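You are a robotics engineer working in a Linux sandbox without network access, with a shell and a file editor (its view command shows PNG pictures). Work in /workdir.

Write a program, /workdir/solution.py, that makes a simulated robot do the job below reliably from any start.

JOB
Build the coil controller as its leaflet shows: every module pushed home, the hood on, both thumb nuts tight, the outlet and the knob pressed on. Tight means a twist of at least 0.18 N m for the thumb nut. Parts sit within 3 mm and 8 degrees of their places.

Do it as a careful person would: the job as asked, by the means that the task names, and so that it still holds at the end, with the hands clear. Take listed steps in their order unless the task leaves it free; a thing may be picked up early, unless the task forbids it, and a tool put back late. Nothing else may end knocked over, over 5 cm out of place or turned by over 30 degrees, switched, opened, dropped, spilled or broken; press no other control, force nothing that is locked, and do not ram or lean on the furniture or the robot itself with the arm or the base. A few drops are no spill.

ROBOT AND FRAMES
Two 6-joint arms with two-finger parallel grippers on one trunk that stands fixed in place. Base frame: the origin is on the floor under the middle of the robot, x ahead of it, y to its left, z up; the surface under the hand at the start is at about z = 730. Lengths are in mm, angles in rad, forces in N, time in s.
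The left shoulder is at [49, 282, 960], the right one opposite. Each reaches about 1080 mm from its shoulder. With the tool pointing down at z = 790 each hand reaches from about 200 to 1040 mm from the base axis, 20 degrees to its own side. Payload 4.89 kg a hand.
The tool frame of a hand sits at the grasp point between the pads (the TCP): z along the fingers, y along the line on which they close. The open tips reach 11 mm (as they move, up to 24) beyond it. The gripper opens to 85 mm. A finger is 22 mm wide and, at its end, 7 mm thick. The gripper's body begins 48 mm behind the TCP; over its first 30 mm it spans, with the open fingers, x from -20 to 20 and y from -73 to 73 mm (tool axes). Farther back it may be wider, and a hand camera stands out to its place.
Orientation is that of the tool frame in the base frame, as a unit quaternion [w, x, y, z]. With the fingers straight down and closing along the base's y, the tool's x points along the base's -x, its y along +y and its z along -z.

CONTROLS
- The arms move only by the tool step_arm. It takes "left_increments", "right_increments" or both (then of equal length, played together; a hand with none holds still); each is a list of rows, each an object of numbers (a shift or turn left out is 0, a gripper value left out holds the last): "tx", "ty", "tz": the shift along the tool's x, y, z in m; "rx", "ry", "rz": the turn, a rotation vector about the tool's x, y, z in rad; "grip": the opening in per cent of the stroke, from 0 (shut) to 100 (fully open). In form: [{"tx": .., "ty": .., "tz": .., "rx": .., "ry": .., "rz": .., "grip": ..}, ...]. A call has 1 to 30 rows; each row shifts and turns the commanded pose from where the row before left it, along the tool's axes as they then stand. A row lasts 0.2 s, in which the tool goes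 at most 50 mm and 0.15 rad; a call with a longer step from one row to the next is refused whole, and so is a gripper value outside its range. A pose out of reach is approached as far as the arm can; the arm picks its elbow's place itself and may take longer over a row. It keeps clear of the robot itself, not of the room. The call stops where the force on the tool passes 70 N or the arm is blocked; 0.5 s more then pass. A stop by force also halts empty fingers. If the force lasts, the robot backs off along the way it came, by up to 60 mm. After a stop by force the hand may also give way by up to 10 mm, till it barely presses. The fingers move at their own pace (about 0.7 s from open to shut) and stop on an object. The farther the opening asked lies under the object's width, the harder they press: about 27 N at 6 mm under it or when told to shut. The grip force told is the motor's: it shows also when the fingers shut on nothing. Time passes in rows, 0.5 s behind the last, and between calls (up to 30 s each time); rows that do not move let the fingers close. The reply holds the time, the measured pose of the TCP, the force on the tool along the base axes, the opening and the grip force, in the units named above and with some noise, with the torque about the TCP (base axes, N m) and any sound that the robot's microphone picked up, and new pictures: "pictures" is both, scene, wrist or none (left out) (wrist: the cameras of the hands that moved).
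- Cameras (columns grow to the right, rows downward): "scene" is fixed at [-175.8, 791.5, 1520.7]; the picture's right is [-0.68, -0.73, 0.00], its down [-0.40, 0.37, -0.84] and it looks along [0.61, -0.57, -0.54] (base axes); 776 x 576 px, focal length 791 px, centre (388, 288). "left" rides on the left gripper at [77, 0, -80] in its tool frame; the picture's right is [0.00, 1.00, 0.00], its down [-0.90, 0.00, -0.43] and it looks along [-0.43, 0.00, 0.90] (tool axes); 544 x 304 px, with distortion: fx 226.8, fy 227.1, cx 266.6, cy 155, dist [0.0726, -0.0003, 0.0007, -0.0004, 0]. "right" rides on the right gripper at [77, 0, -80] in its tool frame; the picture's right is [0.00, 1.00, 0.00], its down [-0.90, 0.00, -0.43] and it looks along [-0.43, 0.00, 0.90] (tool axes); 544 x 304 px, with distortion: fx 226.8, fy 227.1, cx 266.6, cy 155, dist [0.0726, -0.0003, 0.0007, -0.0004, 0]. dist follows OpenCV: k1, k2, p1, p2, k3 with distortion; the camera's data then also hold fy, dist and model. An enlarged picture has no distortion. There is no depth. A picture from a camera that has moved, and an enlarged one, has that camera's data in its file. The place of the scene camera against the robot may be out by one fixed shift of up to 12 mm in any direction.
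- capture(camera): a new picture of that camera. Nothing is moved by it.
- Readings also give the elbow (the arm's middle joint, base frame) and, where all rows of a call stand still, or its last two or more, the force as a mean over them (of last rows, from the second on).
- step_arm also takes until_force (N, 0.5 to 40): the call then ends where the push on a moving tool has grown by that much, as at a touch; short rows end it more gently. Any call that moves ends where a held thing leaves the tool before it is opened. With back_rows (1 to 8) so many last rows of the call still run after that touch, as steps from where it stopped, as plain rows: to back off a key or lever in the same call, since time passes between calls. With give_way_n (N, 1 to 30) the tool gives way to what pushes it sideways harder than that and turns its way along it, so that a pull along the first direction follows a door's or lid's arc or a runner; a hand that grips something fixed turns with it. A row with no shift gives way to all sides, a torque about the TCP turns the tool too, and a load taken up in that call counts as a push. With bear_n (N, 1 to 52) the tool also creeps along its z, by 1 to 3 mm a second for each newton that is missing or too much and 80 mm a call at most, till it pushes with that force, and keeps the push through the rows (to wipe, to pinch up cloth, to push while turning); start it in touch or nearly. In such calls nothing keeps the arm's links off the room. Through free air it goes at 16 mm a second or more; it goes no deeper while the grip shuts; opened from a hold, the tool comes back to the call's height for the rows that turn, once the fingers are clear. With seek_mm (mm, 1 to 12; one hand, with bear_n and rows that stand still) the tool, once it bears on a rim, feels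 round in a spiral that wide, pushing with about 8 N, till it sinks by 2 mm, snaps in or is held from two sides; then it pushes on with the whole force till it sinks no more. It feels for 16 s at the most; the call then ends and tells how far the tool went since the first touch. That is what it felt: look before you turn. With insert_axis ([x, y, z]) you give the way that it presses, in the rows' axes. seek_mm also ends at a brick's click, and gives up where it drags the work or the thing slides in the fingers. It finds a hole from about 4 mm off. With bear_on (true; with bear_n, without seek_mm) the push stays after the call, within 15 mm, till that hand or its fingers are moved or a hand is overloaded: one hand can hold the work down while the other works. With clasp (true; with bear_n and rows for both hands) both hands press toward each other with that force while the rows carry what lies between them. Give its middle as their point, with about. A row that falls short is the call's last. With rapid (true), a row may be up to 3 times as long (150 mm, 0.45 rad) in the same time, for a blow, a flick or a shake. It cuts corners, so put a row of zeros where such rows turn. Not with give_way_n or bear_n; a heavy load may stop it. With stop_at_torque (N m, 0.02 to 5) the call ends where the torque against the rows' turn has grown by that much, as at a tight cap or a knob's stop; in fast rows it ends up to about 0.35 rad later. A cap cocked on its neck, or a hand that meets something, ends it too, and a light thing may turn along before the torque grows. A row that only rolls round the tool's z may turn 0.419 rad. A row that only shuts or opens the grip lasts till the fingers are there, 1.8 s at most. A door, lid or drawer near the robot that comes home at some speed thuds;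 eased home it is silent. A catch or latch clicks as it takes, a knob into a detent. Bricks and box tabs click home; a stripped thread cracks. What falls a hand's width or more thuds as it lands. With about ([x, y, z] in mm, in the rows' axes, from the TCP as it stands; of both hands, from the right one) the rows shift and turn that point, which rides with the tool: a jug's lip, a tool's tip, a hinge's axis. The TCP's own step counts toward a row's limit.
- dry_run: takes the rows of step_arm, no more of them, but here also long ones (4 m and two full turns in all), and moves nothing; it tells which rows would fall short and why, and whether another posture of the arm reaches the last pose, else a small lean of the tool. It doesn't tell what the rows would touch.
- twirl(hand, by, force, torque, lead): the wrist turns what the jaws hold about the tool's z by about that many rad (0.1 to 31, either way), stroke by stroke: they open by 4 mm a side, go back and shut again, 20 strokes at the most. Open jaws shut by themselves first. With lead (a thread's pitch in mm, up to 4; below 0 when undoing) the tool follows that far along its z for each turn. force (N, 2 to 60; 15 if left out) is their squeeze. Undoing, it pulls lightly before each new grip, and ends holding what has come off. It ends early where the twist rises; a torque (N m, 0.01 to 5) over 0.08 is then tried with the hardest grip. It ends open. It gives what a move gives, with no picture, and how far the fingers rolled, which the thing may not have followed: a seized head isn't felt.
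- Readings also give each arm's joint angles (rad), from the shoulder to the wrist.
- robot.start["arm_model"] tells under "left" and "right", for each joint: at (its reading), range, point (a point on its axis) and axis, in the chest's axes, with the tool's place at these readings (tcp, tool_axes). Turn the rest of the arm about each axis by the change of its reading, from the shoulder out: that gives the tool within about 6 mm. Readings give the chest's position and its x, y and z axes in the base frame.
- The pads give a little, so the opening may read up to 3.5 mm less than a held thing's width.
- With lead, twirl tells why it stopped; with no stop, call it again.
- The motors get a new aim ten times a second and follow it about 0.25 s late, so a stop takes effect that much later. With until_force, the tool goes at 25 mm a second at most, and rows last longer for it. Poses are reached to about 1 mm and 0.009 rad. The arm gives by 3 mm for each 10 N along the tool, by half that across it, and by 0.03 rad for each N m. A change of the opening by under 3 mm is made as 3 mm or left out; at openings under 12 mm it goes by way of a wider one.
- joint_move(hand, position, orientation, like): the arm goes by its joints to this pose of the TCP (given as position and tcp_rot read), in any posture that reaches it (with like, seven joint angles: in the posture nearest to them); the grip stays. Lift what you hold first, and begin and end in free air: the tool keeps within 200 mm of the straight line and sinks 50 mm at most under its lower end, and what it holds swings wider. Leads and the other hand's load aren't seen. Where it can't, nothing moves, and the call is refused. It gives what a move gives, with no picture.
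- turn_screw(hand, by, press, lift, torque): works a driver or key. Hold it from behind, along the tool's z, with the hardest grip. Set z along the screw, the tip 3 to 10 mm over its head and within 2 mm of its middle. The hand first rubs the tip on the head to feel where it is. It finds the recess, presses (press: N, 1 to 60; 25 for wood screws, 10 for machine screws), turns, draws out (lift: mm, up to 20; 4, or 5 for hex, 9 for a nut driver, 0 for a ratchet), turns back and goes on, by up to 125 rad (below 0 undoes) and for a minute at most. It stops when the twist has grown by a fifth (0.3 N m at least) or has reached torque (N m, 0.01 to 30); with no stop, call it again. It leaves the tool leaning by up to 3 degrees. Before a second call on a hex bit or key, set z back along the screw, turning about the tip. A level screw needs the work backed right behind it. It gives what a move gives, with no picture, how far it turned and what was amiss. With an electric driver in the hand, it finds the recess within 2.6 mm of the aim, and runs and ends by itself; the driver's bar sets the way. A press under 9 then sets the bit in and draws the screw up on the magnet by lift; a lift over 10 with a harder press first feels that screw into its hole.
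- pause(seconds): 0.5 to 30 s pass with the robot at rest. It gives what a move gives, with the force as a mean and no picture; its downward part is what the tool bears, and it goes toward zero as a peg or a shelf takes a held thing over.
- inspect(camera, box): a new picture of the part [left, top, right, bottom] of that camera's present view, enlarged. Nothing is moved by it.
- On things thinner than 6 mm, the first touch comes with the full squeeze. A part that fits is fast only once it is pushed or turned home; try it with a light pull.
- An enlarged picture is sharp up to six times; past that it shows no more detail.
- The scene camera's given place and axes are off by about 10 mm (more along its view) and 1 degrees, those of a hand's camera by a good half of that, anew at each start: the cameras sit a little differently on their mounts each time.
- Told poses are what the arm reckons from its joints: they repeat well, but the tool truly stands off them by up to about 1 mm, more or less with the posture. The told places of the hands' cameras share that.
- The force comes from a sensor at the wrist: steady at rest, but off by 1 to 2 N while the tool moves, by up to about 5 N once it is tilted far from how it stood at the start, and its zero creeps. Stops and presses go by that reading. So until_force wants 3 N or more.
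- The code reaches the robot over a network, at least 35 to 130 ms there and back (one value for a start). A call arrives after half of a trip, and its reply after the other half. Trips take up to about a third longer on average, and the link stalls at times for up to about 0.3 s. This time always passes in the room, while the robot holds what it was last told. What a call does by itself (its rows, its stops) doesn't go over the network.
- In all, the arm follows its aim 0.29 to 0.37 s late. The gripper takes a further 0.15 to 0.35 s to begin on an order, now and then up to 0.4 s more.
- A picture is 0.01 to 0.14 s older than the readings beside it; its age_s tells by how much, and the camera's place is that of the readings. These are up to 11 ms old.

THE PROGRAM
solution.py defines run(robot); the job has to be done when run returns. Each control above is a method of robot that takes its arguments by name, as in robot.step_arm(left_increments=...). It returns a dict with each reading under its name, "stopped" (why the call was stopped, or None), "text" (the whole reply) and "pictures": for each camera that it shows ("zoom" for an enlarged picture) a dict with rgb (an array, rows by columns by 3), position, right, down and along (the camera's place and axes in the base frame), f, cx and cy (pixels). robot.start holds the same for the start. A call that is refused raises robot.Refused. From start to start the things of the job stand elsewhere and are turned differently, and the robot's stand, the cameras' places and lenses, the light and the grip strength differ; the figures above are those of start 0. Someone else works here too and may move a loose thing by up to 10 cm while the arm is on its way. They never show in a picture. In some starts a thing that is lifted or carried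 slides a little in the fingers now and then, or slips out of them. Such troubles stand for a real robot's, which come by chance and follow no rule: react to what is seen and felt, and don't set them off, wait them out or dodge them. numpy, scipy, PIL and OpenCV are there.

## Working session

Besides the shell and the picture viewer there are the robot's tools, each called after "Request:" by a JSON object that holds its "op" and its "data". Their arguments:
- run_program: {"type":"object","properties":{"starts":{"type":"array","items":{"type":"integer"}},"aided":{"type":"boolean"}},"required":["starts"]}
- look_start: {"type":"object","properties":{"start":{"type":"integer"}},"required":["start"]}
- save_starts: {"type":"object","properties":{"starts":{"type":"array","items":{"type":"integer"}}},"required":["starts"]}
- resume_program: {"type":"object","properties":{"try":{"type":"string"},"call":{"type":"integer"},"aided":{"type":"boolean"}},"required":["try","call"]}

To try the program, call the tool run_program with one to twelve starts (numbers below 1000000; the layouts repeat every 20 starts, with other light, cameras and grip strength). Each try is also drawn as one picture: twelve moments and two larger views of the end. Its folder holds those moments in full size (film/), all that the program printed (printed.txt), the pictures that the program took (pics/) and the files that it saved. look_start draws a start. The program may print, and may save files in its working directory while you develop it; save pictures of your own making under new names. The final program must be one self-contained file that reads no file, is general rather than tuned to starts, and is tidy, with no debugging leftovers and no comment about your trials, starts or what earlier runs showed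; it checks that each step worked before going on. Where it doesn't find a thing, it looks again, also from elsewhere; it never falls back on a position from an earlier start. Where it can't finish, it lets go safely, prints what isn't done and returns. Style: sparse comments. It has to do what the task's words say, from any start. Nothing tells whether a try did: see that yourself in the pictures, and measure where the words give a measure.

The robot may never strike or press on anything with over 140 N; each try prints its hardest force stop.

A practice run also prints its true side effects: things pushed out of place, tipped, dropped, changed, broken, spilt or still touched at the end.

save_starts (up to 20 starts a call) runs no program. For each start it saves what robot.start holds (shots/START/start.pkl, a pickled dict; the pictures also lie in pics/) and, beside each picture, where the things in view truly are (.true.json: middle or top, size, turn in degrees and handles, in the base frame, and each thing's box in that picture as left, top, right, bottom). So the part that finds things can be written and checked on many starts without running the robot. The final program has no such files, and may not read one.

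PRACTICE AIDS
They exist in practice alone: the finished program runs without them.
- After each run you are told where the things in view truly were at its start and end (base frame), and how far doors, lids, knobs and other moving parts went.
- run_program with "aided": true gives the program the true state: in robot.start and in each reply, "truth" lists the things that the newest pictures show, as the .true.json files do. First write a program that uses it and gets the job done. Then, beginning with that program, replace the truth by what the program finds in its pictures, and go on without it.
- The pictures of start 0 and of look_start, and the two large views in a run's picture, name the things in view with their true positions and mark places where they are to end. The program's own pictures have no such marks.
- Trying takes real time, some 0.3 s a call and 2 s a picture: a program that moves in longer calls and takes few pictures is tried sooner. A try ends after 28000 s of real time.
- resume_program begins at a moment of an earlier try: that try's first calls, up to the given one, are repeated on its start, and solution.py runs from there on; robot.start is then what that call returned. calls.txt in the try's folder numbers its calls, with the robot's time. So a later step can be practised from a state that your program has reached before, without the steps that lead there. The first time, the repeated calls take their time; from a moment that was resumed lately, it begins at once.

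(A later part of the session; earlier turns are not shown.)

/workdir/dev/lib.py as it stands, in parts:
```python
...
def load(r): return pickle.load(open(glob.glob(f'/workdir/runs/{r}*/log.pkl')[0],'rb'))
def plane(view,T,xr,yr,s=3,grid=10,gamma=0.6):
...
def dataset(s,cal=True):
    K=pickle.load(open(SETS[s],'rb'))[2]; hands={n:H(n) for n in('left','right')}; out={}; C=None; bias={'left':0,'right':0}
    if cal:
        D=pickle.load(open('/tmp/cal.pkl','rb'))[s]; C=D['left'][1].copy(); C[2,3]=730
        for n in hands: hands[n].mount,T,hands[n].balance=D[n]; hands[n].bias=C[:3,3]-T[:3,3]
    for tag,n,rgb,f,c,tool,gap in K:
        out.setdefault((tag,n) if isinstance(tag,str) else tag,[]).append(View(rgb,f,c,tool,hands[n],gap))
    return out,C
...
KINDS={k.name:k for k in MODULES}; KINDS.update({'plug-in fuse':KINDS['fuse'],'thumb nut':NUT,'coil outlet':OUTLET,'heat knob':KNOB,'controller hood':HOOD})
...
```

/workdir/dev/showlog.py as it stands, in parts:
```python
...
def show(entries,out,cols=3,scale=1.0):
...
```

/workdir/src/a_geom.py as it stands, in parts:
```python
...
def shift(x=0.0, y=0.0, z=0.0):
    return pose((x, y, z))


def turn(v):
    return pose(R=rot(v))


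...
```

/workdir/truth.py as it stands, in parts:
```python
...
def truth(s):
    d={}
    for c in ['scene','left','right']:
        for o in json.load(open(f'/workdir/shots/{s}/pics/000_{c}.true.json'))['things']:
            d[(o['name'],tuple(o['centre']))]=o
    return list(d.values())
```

```bash
cd /workdir && cat src/d_hand.py src/e_cell.py dev/collect.py dev/shim.py dev/lib.py build.py
```

```text
# ---------------------------------------------------------------- arms and hands

DOWN = np.diag((-1.0, 1.0, -1.0))
TRAVEL = TABLE + 112
OPEN = 85.0


class Failed(Exception):
    """A step did not work."""


def attitude(R):
    """The tool's lean from straight down, as a rotation vector, and its turn about the vertical."""
    axis = np.cross(-Z, R[:, 2])
    lean = axis * angle(-Z, R[:, 2]) / max(norm(axis), 1e-9)
    return lean, heading((rot(-lean) @ R @ DOWN)[:, 0])


def sweep(A, B, laps=0):
    """Poses from A to B, a row apart, that lean evenly and roll the short way round or by laps more."""
    (lean, roll), (lean2, roll2) = attitude(A[:3, :3]), attitude(B[:3, :3])
    by, way = wrap(roll2 - roll) + 2 * np.pi * laps, B[:3, 3] - A[:3, 3]
    n = int(max(1, np.ceil(norm(way) / 40), np.ceil(np.hypot(by, norm(lean2 - lean)) / 0.12)))
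    return [pose(A[:3, 3] + t * way, rot(lean + t * (lean2 - lean)) @ rot((roll + t * by) * Z) @ DOWN)
            for t in np.arange(1, n + 1) / n]


class Arm:
    """Tool poses from joint angles and back."""

    def __init__(self, model, chest, angles, tool):
        self.used = [k for k, (low, high) in enumerate(model['range']) if high > low]
        self.at, self.points, self.axes, self.range = (np.array(model[key])[self.used]
                                                       for key in ('at', 'point', 'axis', 'range'))
        self.chest, self.tool = chest, np.eye(4)
        self.rest = np.array(angles)[self.used]
        self.tool = inv(self.forward(self.rest)[0]) @ tool

    def forward(self, angles):
        T, points, axes = self.chest, [], []
        for q, point, axis in zip(angles - self.at, self.points, self.axes):
            points.append(apply(T, point))
            axes.append(T[:3, :3] @ axis)
            R = rot(q * axis)
            T = T @ pose(point - R @ point, R)
        T = T @ self.tool
        return T, np.c_[np.cross(axes, T[:3, 3] - points) / 300, axes].T

    def solve(self, goal, angles):
        for _ in range(25):
            T, J = self.forward(angles)
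            miss = np.r_[(goal[:3, 3] - T[:3, 3]) / 300, rotvec(goal[:3, :3] @ T[:3, :3].T)]
            if norm(miss) < 0.002:
                return angles
            step = np.linalg.solve(J.T @ J + 1e-4 * np.eye(6), J.T @ miss)
            angles = angles + step * min(1, 0.5 / norm(step))
        return None

    def allows(self, angles, margin):
        return (angles is not None and (angles > self.range[:, 0] + margin).all() and angles[2] > 4 * margin
                and (angles < self.range[:, 1] - margin).all() and np.sin(angles[4]) > 4 * margin)

    def reaches(self, goal):
        angles = self.rest.copy()
        for sign in (1, -1):
            angles[5] = self.rest[5] + sign * attitude(goal[:3, :3])[1]
            if self.forward(angles)[0][:3, 0] @ rot(attitude(goal[:3, :3])[1] * Z) @ -X > 0.99:
                break
        angles = self.solve(goal, angles)
        return angles is not None and self.allows(np.r_[angles[:5], wrap(angles[5])], 0.09)

    def follows(self, way, angles):
        for T in way:
            angles = self.solve(T, angles)
            if not self.allows(angles, 0.02):
                return False
        return True


class Hand:
    def __init__(self, cell, name, side):
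        start = cell.robot.start
        self.cell, self.name, self.side = cell, name, side
        self.mount, self.bias, self.load, self.other = MOUNT, np.zeros(3), None, None
        self.lens, self.balance = start['pictures'][name], np.ones(3, np.float32)
        self.read(start)
        chest = pose(start['chest position'], np.array(start['chest axes']).T)
        self.arm = Arm(start['arm_model'][name], chest, self.angles, self.T)
        self.home = pose((380, side * 400, TABLE + 260), DOWN)

    def read(self, reply):
        def reading(key):
            return np.array(reply[f'{self.name}_{key}'], float)
        if f'{self.name}_position' in reply:
            self.T = pose(reading('position') + self.bias, Rotation.from_quat(np.roll(reading('tcp_rot'), -1)).as_matrix())
            self.angles, self.force, self.gap = reading('joint angles'), reading('force'), float(reading('finger_gap'))

    def play(self, way, step=45.0, grip=None, still=0, **options):
        """Runs the tool through these poses, and tells whether nothing stopped it."""
        rows, A = [], self.T
        for B in way:
            d = twist(inv(A) @ B)
            n = int(max(1, np.ceil(norm(d[:3]) / step), np.ceil(norm(d[3:]) / 0.145)))
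            for k in range(n):
                d = twist(inv(between(A, B, k / n)) @ between(A, B, (k + 1) / n)) / (1000, 1000, 1000, 1, 1, 1)
                rows.append(dict(zip(('tx', 'ty', 'tz', 'rx', 'ry', 'rz'), map(float, d))))
            A = B
        rows += [{'tx': 0.0} for _ in range(still)]
        if grip is not None:
            rows[0]['grip'] = float(np.clip(grip / OPEN * 100, 0, 100))
        for k in range(0, len(rows), 30):
            if self.cell.call('step_arm', **{f'{self.name}_increments': rows[k:k + 30]}, **options)['stopped']:
                return False
        return True

    def miss(self, goal):
        d = twist(inv(self.T) @ goal)
        return max(norm(d[:3]), 70 * norm(d[3:]))

    def settle(self, goal, within=0.5):
        for _ in range(3):
            if self.miss(goal) > within:
                self.play([goal], step=10, still=2)

    def feel(self, goal, force=6.0, step=5.0):
        """Goes slowly toward the goal, and tells whether it got there without a touch."""
        return self.play([goal], step=step, until_force=force)

    def grip(self, gap):
        self.play([], grip=gap, still=3)

    def clearance(self, T, cloud):
        """The least distance between the room and this hand with its load."""
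        room = self.cell.clearance(gripper(round(self.gap)), T, cloud)
        return min(room, self.cell.clearance(self.load[0].shape, T @ self.load[1], cloud)) if self.load else room

    def raised(self, T, more=0.0):
        points = gripper(round(self.gap)).corners
        if self.load:
            points = np.r_[points, apply(self.load[1], self.load[0].shape.corners)]
        return shift(z=max(0.0, TRAVEL - apply(T, points)[:, 2].min()) + more) @ T

    def route(self, goal):
        cloud = self.cell.cloud()
        for back, more in ((0, 0), (0, 50), (90, 0), (90, 60), (200, 60)):
            A, B = self.raised(self.T), self.raised(goal)
            corners = [A, shift(-back, 0, more) @ A, shift(-back, 0, more) @ B, B]
            for laps in (0, 1, -1):
                way = [T for k in range(3) for T in sweep(corners[k], corners[k + 1], laps * (k == 1))
                       if k == 1 or back or more]
                if self.arm.follows(way + [goal], self.angles[self.arm.used]):
                    least = min(12.0, self.clearance(A, cloud) - 1, self.clearance(B, cloud) - 1)
                    if all(self.clearance(T, cloud) > least for T in way):
                        return [A] + way
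        raise Failed(f'the {self.name} hand finds no way')

    def travel(self, goal, grip=None, beside=False):
        """Up, across and down to the goal; the other hand makes room unless they are to work side by side."""
        if self.miss(goal) > 12:
            way = self.route(goal)
            if not beside and self.other.is_near(way + [goal]):
                self.other.park()
            went = self.miss(way[0]) < 3 or self.play(way[:1], step=25)
            down = [between(way[-1], goal, t) for t in np.linspace(0, 1, 1 + int(norm((way[-1] - goal)[:3, 3]) / 20))]
            if not (went and self.play(way[1:] + down + [goal], grip=grip, still=2)) or self.miss(goal) > 12:
                raise Failed(f'the {self.name} hand was stopped on its way')
        elif grip is not None and abs(grip - self.gap) > 3:
            self.grip(grip)
        self.settle(goal, 2.5)

    def is_near(self, way):
        mine = apply(self.T, ((0, 0, 0), (0, 0, -240)))
        theirs = np.concatenate([apply(T, ((0, 0, 0), (0, 0, -240))) for T in way])
        return self.side * mine[:, 1].mean() < (self.side * theirs[:, 1]).max() + 290

    def park(self):
        if self.miss(self.home) > 30:
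            self.travel(self.home, beside=True)

    def shoot(self, target, width):
        """An enlarged picture around the target, so many millimetres wide."""
        q = apply(inv(self.T @ self.mount), target)
        size = vec(*self.lens['rgb'].shape[1::-1])
        u = q[:2] / max(q[2], 1.0)
        u = u * (1 + self.lens['dist'][0] * min(u @ u, 2)) * self.lens['f'] + (self.lens['cx'], self.lens['cy'])
        half = size / 2 * np.clip(width / max(q[2], 1.0) * self.lens['f'] / size[0], 1 / 6, 1)
        u = np.clip(u, half, size - half)
        box = [int(round(v)) for v in (*(u - half), *(u + half))]
        pic = self.cell.call('inspect', camera=self.name, box=box)['pictures']['zoom']
        tool = pose(self.T[:3, 3] - self.bias, frame(pic['along'], pic['down']) @ MOUNT[:3, :3].T)
        return View(pic['rgb'], pic['f'], vec(pic['cx'], pic['cy']), tool, self, self.gap)

    def stand(self, target, distance, slant, bearing):
        """The tool's pose from which the camera looks at the target, so far from straight down and from that side."""
        out = rot(bearing * Z) @ X
        along = -np.sin(slant) * out - np.cos(slant) * Z
        return pose(target - distance * along, frame(along, np.sin(slant) * Z - np.cos(slant) * out)) @ inv(MOUNT)

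    def look(self, target, width, distance, slant=0.0, bearing=None, beside=False):
        bearing = -self.side * np.pi / 2 if bearing is None else bearing
        cloud = self.cell.cloud()
        for more, by in itertools.product((0, 50, 110), (0, 0.5, -0.5, 1.1, -1.1, np.pi, 1.6, -1.6)):
            T = self.stand(target, distance + more, slant, bearing + by)
            if self.arm.reaches(T) and self.clearance(T, cloud) > 20:
                self.travel(T, None if self.load else OPEN, beside)
                return self.shoot(target, width)
        raise Failed(f'the {self.name} camera cannot get there')
# ---------------------------------------------------------------- the work place

class Cell:
    """The robot and what is known of the things round it."""

    def __init__(self, robot):
        self.robot, self.text = robot, ''
        self.left, self.right = self.hands = Hand(self, 'left', 1), Hand(self, 'right', -1)
        self.left.other, self.right.other = self.right, self.left
        self.things, self.leaflet = {}, None

    def call(self, control, **arguments):
        try:
            reply = getattr(self.robot, control)(**arguments)
        except self.robot.Refused as error:
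            raise Failed(f'{control} was refused: {error}')
        self.text = reply['text']
        for hand in self.hands:
            hand.read(reply)
        return reply

    def cloud(self, without=None):
        return np.concatenate([np.zeros((0, 3))] + [apply(T, shape.surface) for name, (shape, T) in self.things.items()
                                                    if name != without])

    def clearance(self, shape, T, cloud):
        """The least distance of a shape from the table, the leaflet and these points."""
        corners = apply(T, shape.corners)
        least = corners[:, 2].min() - TABLE
        if self.leaflet is not None:
            least = min(least, LEAFLET.distance(apply(inv(self.leaflet), corners)).min())
        near = cloud[((cloud > corners.min(0) - 25) & (cloud < corners.max(0) + 25)).all(1)]
        return min(least, shape.distance(apply(inv(T), near)).min()) if len(near) else least
import sys; sys.path.insert(0,'/workdir')
KEEP=[]
def run(robot):
    from truth import truth
    import os
    s=int(os.getcwd().split('start')[-1])%20
    t=truth(s); c=Cell(robot); L,R=c.hands
    def keep(tag,v): KEEP.append((tag,v.hand.name,v.rgb,v.focal,v.centre,v.tool,v.hand.gap))
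    ch=vec(*[o for o in t if 'chassis' in o['name']][0]['centre']); ch[2]=750
    c.leaflet=pose((ch[0]+157,ch[1],730),rot(-np.pi/2*Z)@rot(LEAN*X))
    for h in c.hands:
        keep('over',h.look(vec(640,h.side*170,730),2000,500))
        for sl,b,d in ((0,-h.side*np.pi/2,250),(0.7,np.pi,250),(0.35,h.side*np.pi/2,290),(0.2,np.pi,250)):
            keep('cal',h.look(ch,260,d,sl,b))
        for x in (560,780):
            for y in ((60,220,380) if h is L else (-160,-320)):
                keep('tile',h.look(vec(x,ch[1]+y-(20 if h is L else 0),740),400,420))
        for k,o in enumerate(t):
            n=o['name']; p=vec(*o['centre'])
            if n in ('power module','heat sink','relay','capacitor','control card','probe module','plug-in fuse') and h is L or n in('thumb nut','coil outlet','heat knob','controller hood') and h is R:
                try:
                    hood='hood' in n; q=p+np.r_[np.random.default_rng(k).uniform(-6,6,2),0]
                    keep((n,tuple(p)),h.look(q,330 if hood else 140,300 if hood else 250))
                    keep((n,tuple(p)),h.look(q,300 if hood else 120,260 if hood else 200,0.5,np.radians(o['yaw']-90)))
                except Failed as e: note(n,e)
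import pickle as _pk, time as _time, traceback as _tb
np.set_printoptions(suppress=True,precision=2,linewidth=200)
_F=open('log.txt','w') if not globals().get('OFFLINE') else None
_CALLS=[]; _T0=_time.time(); _NOW=[0.]
def note(*a):
    a=[twist(x).round(3) if isinstance(x,np.ndarray) and x.shape==(4,4) else round(float(x),2) if isinstance(x,(float,np.floating)) else x for x in a]
    print(f'[{len(_CALLS)} t{_NOW[0]:.0f}]',*a,file=_F,flush=True)
class _Rec:
    def __init__(s,r): s._r=r; s.start=r.start; s.Refused=r.Refused
    def __getattr__(s,n):
        def f(**k):
            try: o=getattr(s._r,n)(**k)
            except s.Refused as e:
                _CALLS.append((n,k,str(e))); note('REFUSED',n,e); raise
            _CALLS.append((n,k,dict(o))); _NOW[0]=o.get('time_s',_NOW[0])
            x=[l for l in o['text'].split('\n') if not l.startswith(('left_','right_','chest','time_s','left joints','right joints')) and n!='inspect']
            if x or o.get('stopped'): note('   ~',n,x)
            return o
        return f
_run=run
def run(robot):
    try: _run(_Rec(robot))
    except Exception:
        note(_tb.format_exc()); print(_tb.format_exc()[-600:])
    finally:
        note('real',_time.time()-_T0,'cpu',_time.process_time())
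        if _F: _pk.dump((dict(robot.start),_CALLS,globals().get('KEEP')),open('log.pkl','wb'))
import sys,glob,pickle,time,types
sys.path.insert(0,'/workdir/dev')
exec(compile(''.join(open(f).read()+'\n\n' for f in sorted(glob.glob('/workdir/src/*.py'))),'src','exec'))
from showlog import show
np.set_printoptions(suppress=True,precision=3,linewidth=170)
def H(n=''): return types.SimpleNamespace(mount=MOUNT.copy(),balance=np.ones(3,np.float32),name=n,bias=np.zeros(3))
def mkview(e,hand):
    p=e['pic']; R=frame(p['along'],p['down'])@MOUNT[:3,:3].T
    return View(p['rgb'],p['f'],vec(p['cx'],p['cy']),pose(e['p'],R),hand,e['gap'])
def overlay(view,*items,z=2,others=()):
    im=cv2.resize(view.rgb,None,fx=z,fy=z,interpolation=cv2.INTER_CUBIC)
    for shape,T in items:
        _,u,n,_=view.outline(shape,T,others)
        for (x,y),(a,b) in zip(u,n):
            f=lambda x,y:(int(((x+.5)*z-.5)*16),int(((y+.5)*z-.5)*16))
            cv2.line(im,f(x-b*.7,y+a*.7),f(x+b*.7,y-a*.7),(0,255,255),1,cv2.LINE_AA,4)
    return im
def up(x,y,z,yaw): return pose((x,y,z),rot(np.radians(yaw)*Z))
def load(r): return pickle.load(open(glob.glob(f'/workdir/runs/{r}*/log.pkl')[0],'rb'))
def plane(view,T,xr,yr,s=3,grid=10,gamma=0.6):
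    x,y=np.meshgrid(np.arange(*xr,1/s),np.arange(yr[1],yr[0],-1/s))
    u=view.project(apply(T,np.dstack([x,y,0*x]))).astype(np.float32)
    im=cv2.remap((255*(view.rgb/255.)**gamma).astype(np.uint8),u[...,0],u[...,1],cv2.INTER_CUBIC); o=im.copy()
    for v in range(-400,400,grid):
        a=int((v-xr[0])*s); b=int((yr[1]-v)*s)
        cv2.line(o,(a,0),(a,2000),(0,255,255),1); cv2.line(o,(0,b),(2000,b),(0,255,255),1)
    im=cv2.addWeighted(im,.8,o,.2,0)
    for v in range(-400,400,2*grid):
        cv2.putText(im,str(v),(int((v-xr[0])*s)-8,im.shape[0]-3),0,.35,(255,0,0)); cv2.putText(im,str(v),(0,int((yr[1]-v)*s)+3),0,.35,(255,0,0))
    return im

SETS={int(f.split('start')[1].split('/')[0]):f for f in glob.glob('/workdir/runs/00[89]_*/log.pkl')}
def dataset(s,cal=True):
    K=pickle.load(open(SETS[s],'rb'))[2]; hands={n:H(n) for n in('left','right')}; out={}; C=None; bias={'left':0,'right':0}
    if cal:
        D=pickle.load(open('/tmp/cal.pkl','rb'))[s]; C=D['left'][1].copy(); C[2,3]=730
        for n in hands: hands[n].mount,T,hands[n].balance=D[n]; hands[n].bias=C[:3,3]-T[:3,3]
    for tag,n,rgb,f,c,tool,gap in K:
        out.setdefault((tag,n) if isinstance(tag,str) else tag,[]).append(View(rgb,f,c,tool,hands[n],gap))
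    return out,C
sys.path.insert(0,'/workdir')
from truth import truth
KINDS={k.name:k for k in MODULES}; KINDS.update({'plug-in fuse':KINDS['fuse'],'thumb nut':NUT,'coil outlet':OUTLET,'heat knob':KNOB,'controller hood':HOOD})
def boxcentre(kind,T): return apply(T,(0,0,(kind.height-kind.below)/2))
def ground(p,fixed):
    P=np.concatenate([apply(T,s.surface) for s,T in fixed]); P=P[np.linalg.norm((P-p)[:,:2],axis=1)<4]
    return vec(p[0],p[1],max([TABLE,*P[:,2]]))
import sys,glob,re
src='\n\n'.join(open(f).read() for f in sorted(glob.glob('/workdir/src/*.py')))
if sys.argv[1:]==['clean']:
    src=''.join(l for l in src.splitlines(True) if not l.rstrip().endswith('#dbg'))
else:
    for f in sys.argv[1:]: src+='\n\n'+open(f).read()
    src+='\n\n'+open('/workdir/dev/shim.py').read()
open('/workdir/solution.py','w').write(src); compile(src,'s','exec'); print(len(src.splitlines()),'lines')
```

```bash
cd /workdir && cat truth.py dev/showlog.py; ls /tmp/*.py /tmp/*.pkl; cat /tmp/t.py /tmp/m.py /tmp/s.py; ls runs shots | head -80
```

```text
import json
def truth(s):
    d={}
    for c in ['scene','left','right']:
        for o in json.load(open(f'/workdir/shots/{s}/pics/000_{c}.true.json'))['things']:
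            d[(o['name'],tuple(o['centre']))]=o
    return list(d.values())
import sys,pickle
from PIL import Image, ImageDraw
def show(entries,out,cols=3,scale=1.0):
    ims=[Image.fromarray(e) if not isinstance(e,tuple) else Image.fromarray(e[0]) for e in entries]
    ims=[i.resize((int(i.width*scale),int(i.height*scale)),Image.LANCZOS) for i in ims]
    w=max(i.width for i in ims); h=max(i.height for i in ims)
    W=Image.new('RGB',(w*cols,h*((len(ims)+cols-1)//cols)))
    for k,i in enumerate(ims):
        if isinstance(entries[k],tuple): ImageDraw.Draw(i).text((3,3),str(entries[k][1]),fill=(255,255,0))
        W.paste(i,((k%cols)*w,(k//cols)*h))
    W.save(out)
/tmp/E.pkl
/tmp/big.pkl
/tmp/cal.pkl
/tmp/cal_cam.pkl
/tmp/cal_tcp.pkl
/tmp/m.pkl
/tmp/m.py
/tmp/mounts.pkl
/tmp/s.pkl
/tmp/s.py
/tmp/t.py
/tmp/u.py
import sys; sys.path.insert(0,'/workdir/dev')
from lib import *
out={}
def yaws(step,full=2*np.pi): return np.linspace(0,full,int(np.ceil(full/step)),endpoint=False)
for s in sorted(SETS):
    D,_=dataset(s,False); t=[o for o in truth(s) if 'chassis' in o['name']][0]; out[s]={}
    for n in ('left','right'):
        t0=time.time(); v=D['over',n][0]
        px=v.smooth.reshape(-1,3); g=px.mean(1); m=px[(g>np.percentile(g,50))&(g<np.percentile(g,95))]; w=np.median(m/m.mean(1,keepdims=True),0); v.hand.balance=(1/w).astype(np.float32)
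        p=v.at_height(v.size/2,TABLE)
        r=best([x for a in yaws(0.07) for x in snaps(CHASSIS,pose(p,rot(a*Z)),v,2000,1)],12)
        r=[x for _,T in r for x in snaps(CHASSIS,T,v,16,1)]
        sc,T=best(r)[0]; t1=time.time()
        V=D['cal',n]
        T3=solve_mount(CHASSIS,T,V)
        print(s,n[0],(T3[:3,3]-[*t['centre'][:2],730]).round(1),round(support(CHASSIS,T3,V),2),round(time.time()-t1,1),end=' | ')
        out[s][n]=(v.hand.mount,T3,v.hand.balance)
pickle.dump(out,open('/tmp/cal.pkl','wb'))
import sys; sys.path.insert(0,'/workdir/dev')
from lib import *
from multiprocessing import Pool
BIG=pickle.load(open('/tmp/big.pkl','rb'))
def one(s):
    D,C=dataset(s); Lf,B,Mt=BIG[s]; fixed=[(BLOCK,B),(MAT,Mt),(CHASSIS,C)]; T_={(o['name'],tuple(o['centre'])):o for o in truth(s)}; out=[]
    for key,V in D.items():
        if isinstance(key[1],str): continue
        kind=KINDS[key[0]]; t0=time.time(); p=V[0].at_height(V[0].size/2,key[1][2]); g=ground(p,fixed)
        others=[(sh,T) for sh,T in fixed if sh.distance(apply(inv(T),g[None]))[0]<60]
        G=guesses(kind,g,V[0],others,20,8); t1=time.time()
        T=measure(kind,G,V,others); e=boxcentre(kind,T)-key[1]; tilt=np.degrees(angle(T[:3,2],Z))
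        out.append((s,key[0],e,tilt,T_[key]['tilt'],[support(kind.shape,T,[v],others) for v in V],likeness(kind,T,V,others),t1-t0,time.time()-t1,T,[overlay(v,(kind.shape,T),z=1,others=others) for v in V]))
    return out
R=sum(Pool(2).map(one,sorted(SETS)),[]); pickle.dump(R,open('/tmp/m.pkl','wb'))
bad=[]
for n in sorted({r[1] for r in R}):
    r=[x for x in R if x[1]==n]; ok=[x for x in r if norm(x[2])<2.5 and abs(x[3]-x[4])<4]; bad+=[x for x in r if not any(x is y for y in ok)]
    print(n,len(ok),'/',len(r),'rms',np.sqrt(np.mean([x[2]**2 for x in ok],0)).round(2),'sup min',np.min([x[5] for x in ok],0).round(2),'mean',np.mean([x[5] for x in ok],0).round(2),'like',np.percentile([x[6] for x in ok],(0,50)).round(2),'t',np.mean([x[7:9] for x in r],0).round(2))
for x in bad: print(x[0],x[1],x[2].round(1),round(x[3]),x[4],np.round(x[5],2),round(x[6],2))
if bad: show([(i[:,122:422],f'{x[0]} {x[1]}') for x in bad[:9] for i in x[10]],'/tmp/a.png',6,0.9)
import sys; sys.path.insert(0,'/workdir/dev')
from lib import *
from multiprocessing import Pool
BIG=pickle.load(open('/tmp/big.pkl','rb'))
def one(s):
    D,C=dataset(s); Lf,B,Mt=BIG[s]; fixed=[(BLOCK,B),(MAT,Mt),(CHASSIS,C)]; out=[]
    for hand,names in (('left',['relay','heat sink','power module','plug-in fuse','probe module','control card','capacitor']),('right',['thumb nut','coil outlet','heat knob','controller hood'])):
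        for n in names:
            kind=KINDS[n]; t0=time.time(); cands=[]
            for v in D['tile',hand] if kind is not HOOD else D['over',hand]:
                if v.free is True: v.cover([(LEAFLET,Lf),(CHASSIS,C)])
                if kind.hue and kind is not HOOD: seeds=v.blobs(kind.hue,25,TABLE+20)[:5]
                else: seeds=[kind.centre(T) for _,T in scan(kind.shape,[P for P in kind.rests(1) if P[2,2]>-.5],v,2 if kind is not HOOD else 1,3)]
                for p in seeds:
                    g=ground(p,fixed); p=v.at_height(v.project(p),g[2]+(15 if kind is not HOOD else 40)); g=ground(p,fixed)
                    others=[(sh,T) for sh,T in fixed if sh.distance(apply(inv(T),g[None]))[0]<60]
                    r=[]
                    for sc,T in guesses(kind,g,v,others,18,3):
                        T=fit(kind.shape,T,[v],(2,1.5,1),(3,3,3,.1,.1,.1),others=others)
                        r.append((gain(kind.shape,T,[v],others)*likely(kind,T),support(kind.shape,T,[v],others),likeness(kind,T,[v],others),T,v.shows(apply(T,kind.shape.corners)).mean()))
                    cands.append(best(r)[0])
            tr=[o['centre'] for o in truth(s) if o['name']==n]
            out.append((s,n,[(c[0],c[1],c[2],c[4],min(norm(boxcentre(kind,c[3])-t) for t in tr)) for c in cands],time.time()-t0))
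    return out
R=sum(Pool(2).map(one,sorted(SETS)),[]); pickle.dump(R,open('/tmp/s.pkl','wb'))
for n in sorted({r[1] for r in R}):
    r=[x for x in R if x[1]==n]; print(n,'t',np.mean([x[3] for x in r]).round(1))
    f=lambda c:'%.1f/%.2f/%.2f'%c[:3] if c else '-'
    print('  true ',' '.join(f(max([c for c in x[2] if c[4]<15],default=None)) for x in r))
    print('  false',' '.join(f(max([c for c in x[2] if c[4]>30],default=None)) for x in r))
runs:
002_start4
003_start4
004_start4
005_start4
005_start5
006_start4
007_start4
008_start0
008_start1
009_start12
009_start14
009_start15
009_start16
009_start17
009_start19
009_start2
009_start3
009_start5
009_start6
009_start8
009_start9

shots:
0
1
10
11
12
13
14
15
16
17
18
19
2
3
4
5
6
7
8
9
```

View /workdir/start0/pics/000_scene.png

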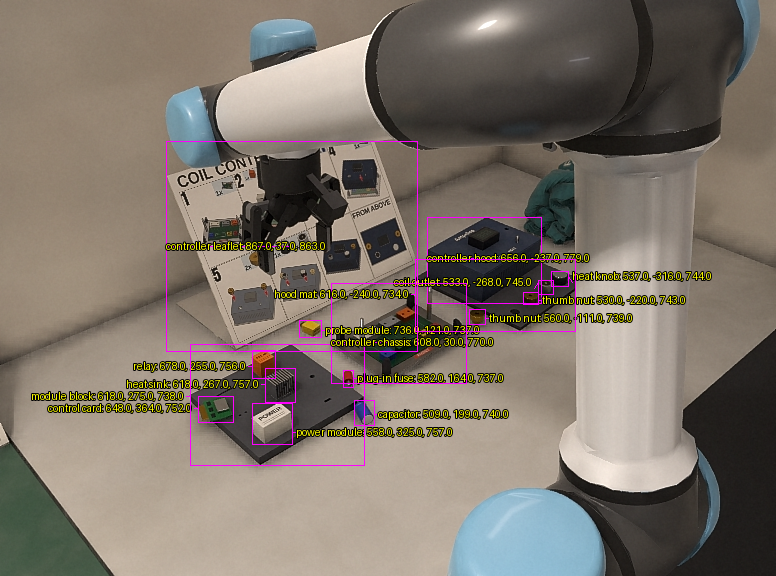

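```bash
cd /workdir && python3 - <<'E'
from truth import truth
import numpy as np
print(truth(0)[3])
for s in range(20):
    t=truth(s); ch=[o for o in t if 'chassis' in o['name']][0]['centre']
    out=[]
    for o in t:
        n=o['name']
        if any(k in n for k in('chassis','leaflet','block','mat','shirt')): continue
        c=o['centre']
        if o.get('tilt',0)>3 or 'hood' in n or ('nut' in n and c[2]<741):
            out.append(f"{n.split()[-1] if n in('plug-in fuse','control card','controller hood','thumb nut') else n.split()[0]}({c[0]-ch[0]:.0f},{c[1]-ch[1]:.0f},{c[2]-730:.0f} y{o['yaw']:.0f} t{o.get('tilt',0):.0f})")
    print(s,ch[:2],' '.join(out))
E
ls pics | head; ls runs/007_start4 runs/005_start4; cat runs/007_start4/log.txt | head -60
```

```text
{'name': 'relay', 'centre': [678.0, 255.0, 756.0], 'size': [26.0, 24.0, 39.0], 'yaw': -90.0, 'tilt': 0, 'foot_top_z': [737.0, 776.0], 'box': [527, 176, 561, 198]}
0 [608.0, 30.0] hood(48,-267,49 y-86 t0) capacitor(-99,169,10 y72 t90) card(40,334,22 y-19 t90) probe(128,91,7 y-79 t90) fuse(-26,134,7 y-37 t90) nut(-48,-141,9 y-68 t0)
1 [608.0, 30.0] hood(115,-341,47 y-153 t4) heat(147,293,13 y117 t90) relay(-133,115,12 y-87 t90) card(110,146,12 y-20 t90) fuse(24,134,7 y-39 t90)
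2 [658.0, 80.0] hood(114,-355,47 y2 t4) power(19,132,16 y-12 t97) capacitor(-187,162,10 y50 t90) fuse(-55,356,7 y-41 t90)
3 [658.0, 80.0] hood(74,-291,49 y-80 t0) capacitor(110,273,10 y-180 t90) probe(-174,159,7 y-156 t90) fuse(-58,137,7 y171 t90)
4 [658.0, 80.0] hood(68,-350,48 y-5 t4) heat(-115,150,13 y-88 t90) card(129,181,6 y-89 t90) probe(69,131,7 y70 t90) fuse(14,355,7 y10 t90)
5 [708.0, 30.0] hood(58,-300,49 y108 t0) power(-99,276,16 y-107 t97) relay(143,177,12 y-98 t90) capacitor(-179,210,10 y93 t90) nut(26,-147,9 y-138 t3)
6 [658.0, 30.0] hood(107,-358,47 y-159 t4) relay(-94,139,12 y-105 t90) fuse(-90,317,7 y98 t90) nut(-58,-148,9 y14 t0)
7 [608.0, 30.0] hood(67,-238,49 y-95 t0) relay(123,286,12 y-2 t90) capacitor(92,130,10 y151 t90) probe(-137,200,7 y9 t90) fuse(113,182,7 y-54 t90)
8 [658.0, 130.0] hood(78,-365,46 y25 t5) heat(106,130,13 y87 t90) capacitor(124,282,10 y63 t90) fuse(-96,166,7 y-73 t90) nut(-111,-166,9 y152 t4)
9 [658.0, 80.0] hood(126,-347,47 y160 t4) relay(122,211,12 y107 t90) capacitor(186,296,10 y-132 t90) card(16,346,14 y-180 t117) probe(-149,121,7 y-2 t90)
10 [608.0, 130.0] hood(61,-255,49 y-90 t0) heat(-23,116,13 y175 t90) capacitor(152,295,10 y7 t90) probe(113,126,7 y53 t90) fuse(-93,196,7 y-132 t90)
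11 [608.0, 30.0] hood(55,-278,49 y-89 t0) relay(151,265,12 y-20 t90) capacitor(118,152,10 y-5 t90) fuse(-94,191,7 y-159 t90)
12 [608.0, 30.0] hood(130,-309,49 y174 t5) heat(-81,129,13 y170 t90) capacitor(164,325,10 y-160 t90) probe(-92,233,7 y-176 t90) fuse(-5,356,7 y81 t90) nut(58,-152,9 y140 t4)
13 [658.0, 80.0] hood(51,-321,49 y-2 t0) relay(103,130,12 y-94 t90) probe(-132,177,7 y8 t90) fuse(10,355,7 y59 t90)
14 [608.0, -70.0] hood(88,-219,48 y89 t4) relay(46,403,12 y-176 t90) card(109,190,14 y125 t106) probe(-96,265,7 y-42 t90) fuse(-103,91,8 y-114 t90)
15 [658.0, -20.0] hood(72,-342,46 y20 t5) probe(-211,193,7 y158 t90) fuse(73,136,7 y-145 t90)
16 [658.0, 80.0] hood(55,-337,49 y100 t0) heat(127,19,13 y20 t90) capacitor(-144,251,10 y63 t90) probe(-106,134,7 y88 t90)
17 [658.0, 80.0] hood(63,-188,48 y180 t4) relay(123,98,12 y-8 t90) capacitor(-46,135,10 y-149 t90) probe(124,175,7 y160 t90) fuse(-94,276,7 y-116 t90)
18 [608.0, 30.0] hood(78,-333,48 y176 t4) probe(-121,204,7 y143 t90)
19 [608.0, 30.0] hood(63,-303,49 y96 t0) heat(5,361,13 y100 t90) relay(117,232,15 y119 t100) probe(-170,219,7 y-172 t90) nut(-110,-151,9 y-90 t4)
runs/005_start4:
calls.txt
film
film.png
log.pkl
pics
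printed.txt
solution.py

runs/007_start4:
calls.txt
film
film.png
log.pkl
log.txt
pics
printed.txt
solution.py
left go [608.  375.  824.5] err [ 0.1  0.3 -0.5] [ 2.829  5.658 -5.658] None 3.5 [ 0.2 -0.2 -0.6] 42.4
left go [608.  375.  784.5] err [0.  0.2 0.3] [-1.414 -4.243  2.829] None 5.2 [-0.2 -0.6  0. ] 42.4
left go [608.  375.  784.5] err [-0.1  0.2  0.4] [-1.414 -4.243  2.829] None 6.5 [-0.2 -0.7  0.1] 42.4
left grip 0 -> 27.9 36.6 [-0.4  0.2  0.4] [607.8 375.1 784. ] 8.2
left go [608.  375.  804.5] err [ 0.5 -0.1  0.3] [1.414 4.243 2.829] None 10.3 [ 0.   0.  -1.3] 27.9
left go [691. 122. 860.] err [-1.  -0.6 -0.4] [ 1.414  1.414 -5.658] None 13.1 [-0.2 -0.1 -0.9] 27.9
left go [690.8 124.1 802. ] err [-0.1  0.4  0.8] [1.414 1.414 2.829] None 14.7 [-0.6  0.1  0.5] 27.9
left go [690.8 124.1 802. ] err [ 0.2 -0.3  0.2] [-0.    -2.829  2.829] None 16.0 [ 0.5 -0.5  1.9] 27.9
left go [690.8 124.1 788. ] err [ 0.2 -0.6 13.8] [-1.414 -1.414  2.829] stopped in row 3 (left hand): the force on the tool changed by as much as was asked; the commanded pose now lies on the row's line, as far along as the tool got 17.4 [ 0.  -0.8 -0.4] 27.9
  TOUCH 0 2 base z [ 0.093  1.4   12.8  ] [ 0.  -0.8 -0.4] [-0.02, -0.09, -0.02] ["stopped in row 3 (left hand): the force on the tool changed by as much as was asked; the commanded pose now lies on the row's line, as far along as the tool got"]
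left go [690.8 124.1 802. ] err [ 0.1 -0.   0.4] [-2.829 -2.829  2.829] None 18.7 [ 0.7 -2.8  0.1] 27.9
left go [690.8 123.6 802. ] err [0.4 0.5 0.5] [-1.414  1.414 -2.829] None 20.0 [ 0.7 -0.1  0. ] 27.9
left go [690.8 123.6 802. ] err [-0.1  0.1  0.5] [ 7.072 -7.072 -2.829] None 21.3 [3.  0.5 1.5] 27.9
left go [690.8 123.6 788. ] err [ 0.2 -0.2 14.2] [ 7.072 -1.414 -2.829] stopped in row 2 (left hand): the force on the tool changed by as much as was asked; the commanded pose now lies on the row's line, as far along as the tool got 22.4 [0.9 0.  0.4] 27.9
  TOUCH 0 1.5 base z [ 0.093  1.622 13.2  ] [0.9 0.  0.4] [-0.07, -0.05, 0.04] ["stopped in row 2 (left hand): the force on the tool changed by as much as was asked; the commanded pose now lies on the row's line, as far along as the tool got"]
left go [690.8 123.6 802. ] err [0.1 0.3 0.3] [-1.414 -4.243 -2.829] None 23.7 [ 2.9 -0.5  0.2] 27.9
left go [690.8 123.1 802. ] err [0.  0.6 0.5] [ 1.414 -4.243  5.658] None 25.0 [3.5 0.3 0. ] 27.9
left go [690.8 123.1 802. ] err [ 0.4 -1.1  0.3] [-1.414  4.243 -2.829] None 26.3 [2.  1.3 0.6] 27.9
left go [690.8 123.1 788. ] err [ 0.6 -0.8 12.7] [-2.829  5.658 -2.829] stopped in row 4 (left hand): the force on the tool changed by as much as was asked; the commanded pose now lies on the row's line, as far along as the tool got 27.8 [ 2.1 -0.7 -0.1] 27.9
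  TOUCH 0 1 base z [ 0.223  0.146 11.7  ] [ 2.1 -0.7 -0.1] [-0.07, -0.21, 0.06] ["stopped in row 4 (left hand): the force on the tool changed by as much as was asked; the commanded pose now lies on the row's line, as far along as the tool got"]
left go [690.8 123.1 802. ] err [-0.2  0.1  0.2] [-5.658  0.    -2.829] None 29.1 [ 4.4 -1.1  0. ] 27.9
left go [692.3 122.1 802. ] err [-1.4  0.3  0.1] [5.654 2.827 7.067] None 30.5 [ 0.4  0.3 -0.1] 27.9
left go [692.3 122.1 802. ] err [-1.  -0.1  0.3] [-2.829  8.487 -2.829] None 31.8 [-2.9  1.1  0.7] 27.9
left go [692.3 122.1 788. ] err [-1.3 -0.5 13.8] [-1.414  4.243  0.   ] stopped in row 3 (left hand): the force on the tool changed by as much as was asked; the commanded pose now lies on the row's line, as far along as the tool got 33.0 [-3.2  1.2  0.8] 27.9
  TOUCH 1.5 0 base z [-0.123 -0.5   12.8  ] [-3.2  1.2  0.8] [0.04, 0.09, 0.04] ["stopped in row 3 (left hand): the force on the tool changed by as much as was asked; the commanded pose now lies on the row's line, as far along as the tool got"]
left go [692.3 122.1 802. ] err [-0.7 -0.9  0.1] [ 2.829  5.658 -2.829] None 34.3 [-5.6  0.   0.5] 27.9
left go [691.8 122.1 802. ] err [0.3 0.3 0.3] [-8.487  0.    -2.829] None 35.6 [-5.2 -1.4  1.1] 27.9
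left go [691.8 122.1 802. ] err [ 0.3 -0.   0.2] [ 5.658 -0.     2.829] None 37.0 [-4.4 -1.5  2.3] 27.9
left go [691.8 122.1 788. ] err [ 0.6  0.3 12.7] [5.658 5.658 2.829] stopped in row 5 (left hand): the force on the tool changed by as much as was asked; the commanded pose now lies on the row's line, as far along as the tool got 38.5 [-3.8 -1.1  1.2] 27.9
  TOUCH 1 0 base z [ 1.223  0.568 11.7  ] [-3.8 -1.1  1.2] [0.04, 0.16, -0.08] ["stopped in row 5 (left hand): the force on the tool changed by as much as was asked; the commanded pose now lies on the row's line, as far along as the tool got"]
left go [691.8 122.1 802. ] err [-0.2  0.3 -0.8] [ 2.829 -8.487 -2.829] None 39.8 [-3.2  1.1  0. ] 27.9
left go [690.8 122.6 802. ] err [ 1.  -0.2  1. ] [-5.658 -5.658  2.829] None 41.1 [-0.9 -0.1  0.1] 27.9
left go [690.8 122.6 802. ] err [ 0.9 -0.1  0.8] [ 5.658 -5.658  2.829] None 42.5 [ 2.5 -1.2  1.3] 27.9
left go [690.8 122.6 788. ] err [ 0.9  0.1 13.2] [ 4.243 -7.072  0.   ] stopped in row 4 (left hand): the force on the tool changed by as much as was asked; the commanded pose now lies on the row's line, as far along as the tool got 44.0 [ 0.4 -0.4  0. ] 27.9
  TOUCH 0 0.5 base z [ 1.007  0.815 12.201] [ 0.4 -0.4  0. ] [-0.04, -0.09, -0.06] ["stopped in row 4 (left hand): the force on the tool changed by as much as was asked; the commanded pose now lies on the row's line, as far along as the tool got"]
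left go [690.8 122.6 802. ] err [1.1 0.4 0.3] [ 1.414 -1.414  0.   ] None 45.3 [ 3.   0.5 -0.5] 27.9
left go [690.8 122.1 802. ] err [0.4 0.3 0.8] [-1.414 -1.414  0.   ] None 46.6 [3.4 0.5 1.1] 27.9
left go [690.8 122.1 802. ] err [-0.1 -0.1  0.6] [-0.    -2.827  1.413] None 47.9 [5.1 1.  2.5] 27.9
left go [690.8 122.1 788. ] err [ 0.1 -0.1 13.5] [ 2.827 -2.827  1.413] stopped in row 4 (left hand): the force on the tool changed by as much as was asked; the commanded pose now lies on the row's line, as far along as the tool got 49.5 [ 3.7  0.3 -0.3] 27.9
  TOUCH 0 0 base z [ 0.046  0.061 12.5  ] [ 3.7  0.3 -0.3] [0.01, -0.24, 0.0] ["stopped in row 4 (left hand): the force on the tool changed by as much as was asked; the commanded pose now lies on the row's line, as far along as the tool got"]
  BEAR 6 [-0.1 -0.  12. ] [4.2 0.4 5.3] 27.9 []
  BEAR 10 [-0.154  0.254 10.   ] [3.5 1.  8.5] 27.9 []
  BEAR 15 [0.046 0.154 8.8  ] [ 2.2  1.3 13.5] 27.9 []
  BEAR 20 [-0.054  0.054  4.9  ] [ 1.4  4.  18.2] 27.9 ['heard: snap']
  BEAR 25 [-0.054  0.054  4.9  ] [-0.3  5.1 24.5] 27.9 []
  BEAR 30 [-0.054 -0.046  4.9  ] [-2.3  5.6 30.9] 27.9 []
left grip 38 -> 38.0 0.0 [-0.4 -0.2 -0.1] [690.8 122.1 793.9] 65.9
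left go [691. 122. 860.] err [ -1.5  -0.3 -14.9] [-2.827 14.134 -7.067] None 67.6 [-0.5 -0.2 -0.6] 38.0
left go [668.  385.  823.5] err [-0.7  0.1  0.3] [0.    2.829 2.829] None 70.0 [-0.3 -0.3 -0.3] 34.1
left go [668.  385.  783.5] err [0.  0.3 0.1] [1.414 1.414 2.829] None 71.7 [-0.5  0.1 -0.3] 34.1
left go [668.  385.  783.5] err [-0.6 -0.5  0.2] [-4.243 -7.072  2.829] None 73.0 [-0.4 -0.2 -0.2] 34.1
left grip 0 -> 20.0 36.8 [-0.3 -0.1  0.1] [667.5 384.5 783.7] 74.8
left go [668.  385.  803.5] err [ 0.4 -0.3 -0.8] [ 0.     0.    -5.658] None 76.7 [ 0.  -0.1 -0.9] 20.0
left go [628. 134. 860.] err [ 0.2 -0.2 -0.2] [-1.413  1.413  1.413] None 79.4 [-0.5  0.1 -0.7] 20.0
left go [627.5 135.  801.7] err [0.3 0.4 0.2] [1.413 1.413 1.413] None 81.0 [-0.1  0.  -0.3] 20.0
left go [627.5 135.  801.7] err [0.3 0.4 0.2] [1.413 1.413 1.413] None 82.3 [-0.1  0.  -0.2] 20.0
left go [627.5 135.  787.7] err [ 0.2  0.5 10.7] [1.413 1.413 1.413] stopped in row 5 (left hand): the force on the tool changed by as much as was asked; the commanded pose now lies on the row's line, as far along as the tool got 84.1 [-0.2 -0.3  0. ] 20.0
  TOUCH 0 1.5 base z [-0.119  2.106  9.699] [-0.2 -0.3  0. ] [0.01, -0.06, 0.0] ["stopped in row 5 (left hand): the force on the tool changed by as much as was asked; the commanded pose now lies on the row's line, as far along as the tool got"]
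left go [627.5 135.  801.7] err [-0.2 -0.2 -0.2] [1.413 1.413 1.413] None 85.4 [-0.6  0.2 -0.8] 20.0
left go [627.5 134.5 801.7] err [-0.3  0.3 -0.2] [-1.413 -7.067 -7.067] None 86.7 [-0.2  0.  -1. ] 20.0
```

```bash
cd /workdir && cat > /tmp/v.py <<'E'
import sys; sys.path.insert(0,'/workdir/dev')
from lib import *
ims=[]
for s in (0,3,9):
    D,C=dataset(s)
    for key,V in D.items():
        if key[0] in('heat knob','coil outlet'):
            for v in V: ims.append((cv2.resize((255*(v.rgb[52:252,172:372]/255.)**.6).astype(np.uint8),None,fx=1.3,fy=1.3,interpolation=cv2.INTER_CUBIC),f'{s} {key[0]} '+str([o['yaw'] for o in truth(s) if o['name']==key[0]])))
show(ims,'/tmp/a.png',4)
E
python3 /tmp/v.py; ls runs/002_start4/pics runs/003_start4/pics | head -60
```

```text
runs/002_start4/pics:
000_left.json
000_left.png
000_right.json
000_right.png
000_scene.json
000_scene.png

runs/003_start4/pics:
000_left.json
000_left.png
000_right.json
000_right.png
000_scene.json
000_scene.png
001_left.json
001_left.png
002_zoom.json
002_zoom.png
003_zoom.json
003_zoom.png
004_zoom.json
004_zoom.png
005_zoom.json
005_zoom.png
006_zoom.json
006_zoom.png
007_zoom.json
007_zoom.png
008_zoom.json
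008_zoom.png
009_left.json
009_left.png
010_zoom.json
010_zoom.png
011_left.json
011_left.png
013_zoom.json
013_zoom.png
014_right.json
014_right.png
015_zoom.json
015_zoom.png
016_right.json
016_right.png
017_zoom.json
017_zoom.png
```

View /tmp/a.png

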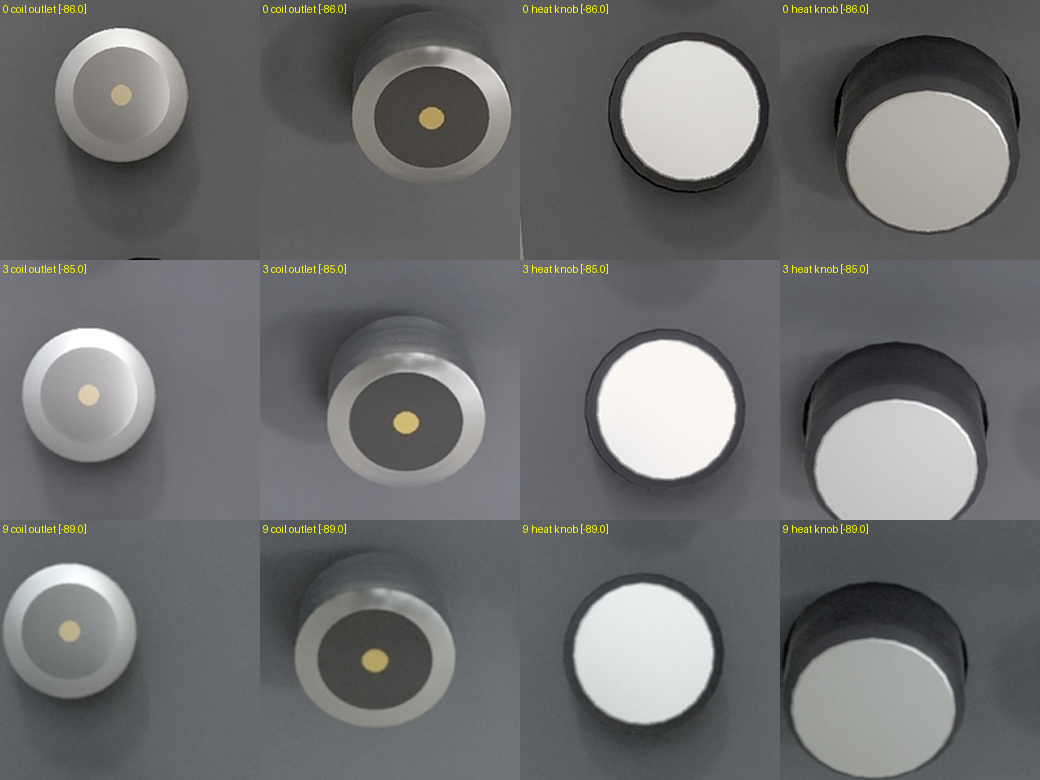

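```bash
cd /workdir && cat > /tmp/v.py <<'E'
import sys; sys.path.insert(0,'/workdir/dev')
from lib import *
R=pickle.load(open('/tmp/m.pkl','rb'))
ims=[]
for n in ['relay','power module','probe module','control card','capacitor','heat sink']:
    k=0
    for r in R:
        if r[1]==n and r[3]<3 and k<2:
            D,C=dataset(r[0]); V=[v for key,v in D.items() if key[0]==n][0]; T=r[9]
            if T[1,0]>0: T=T@turn(np.pi*Z)
            ims.append((plane(V[0],T@shift(z=KINDS[n].height),(-30,30),(-20,20),4,1000),f'{r[0]} {n} top')); k+=1
    k=0
    for r in R:
        if r[1]==n and r[3]>80 and k<2:
            D,C=dataset(r[0]); V=[v for key,v in D.items() if key[0]==n][0]
            ims.append((cv2.resize((255*(V[1].rgb[22:282,77:467]/255.)**.6).astype(np.uint8),(240,160),interpolation=cv2.INTER_AREA),f'{r[0]} {n}')); k+=1
show(ims,'/tmp/a.png',4)
E
python3 /tmp/v.py
```

```text
(no output)
```

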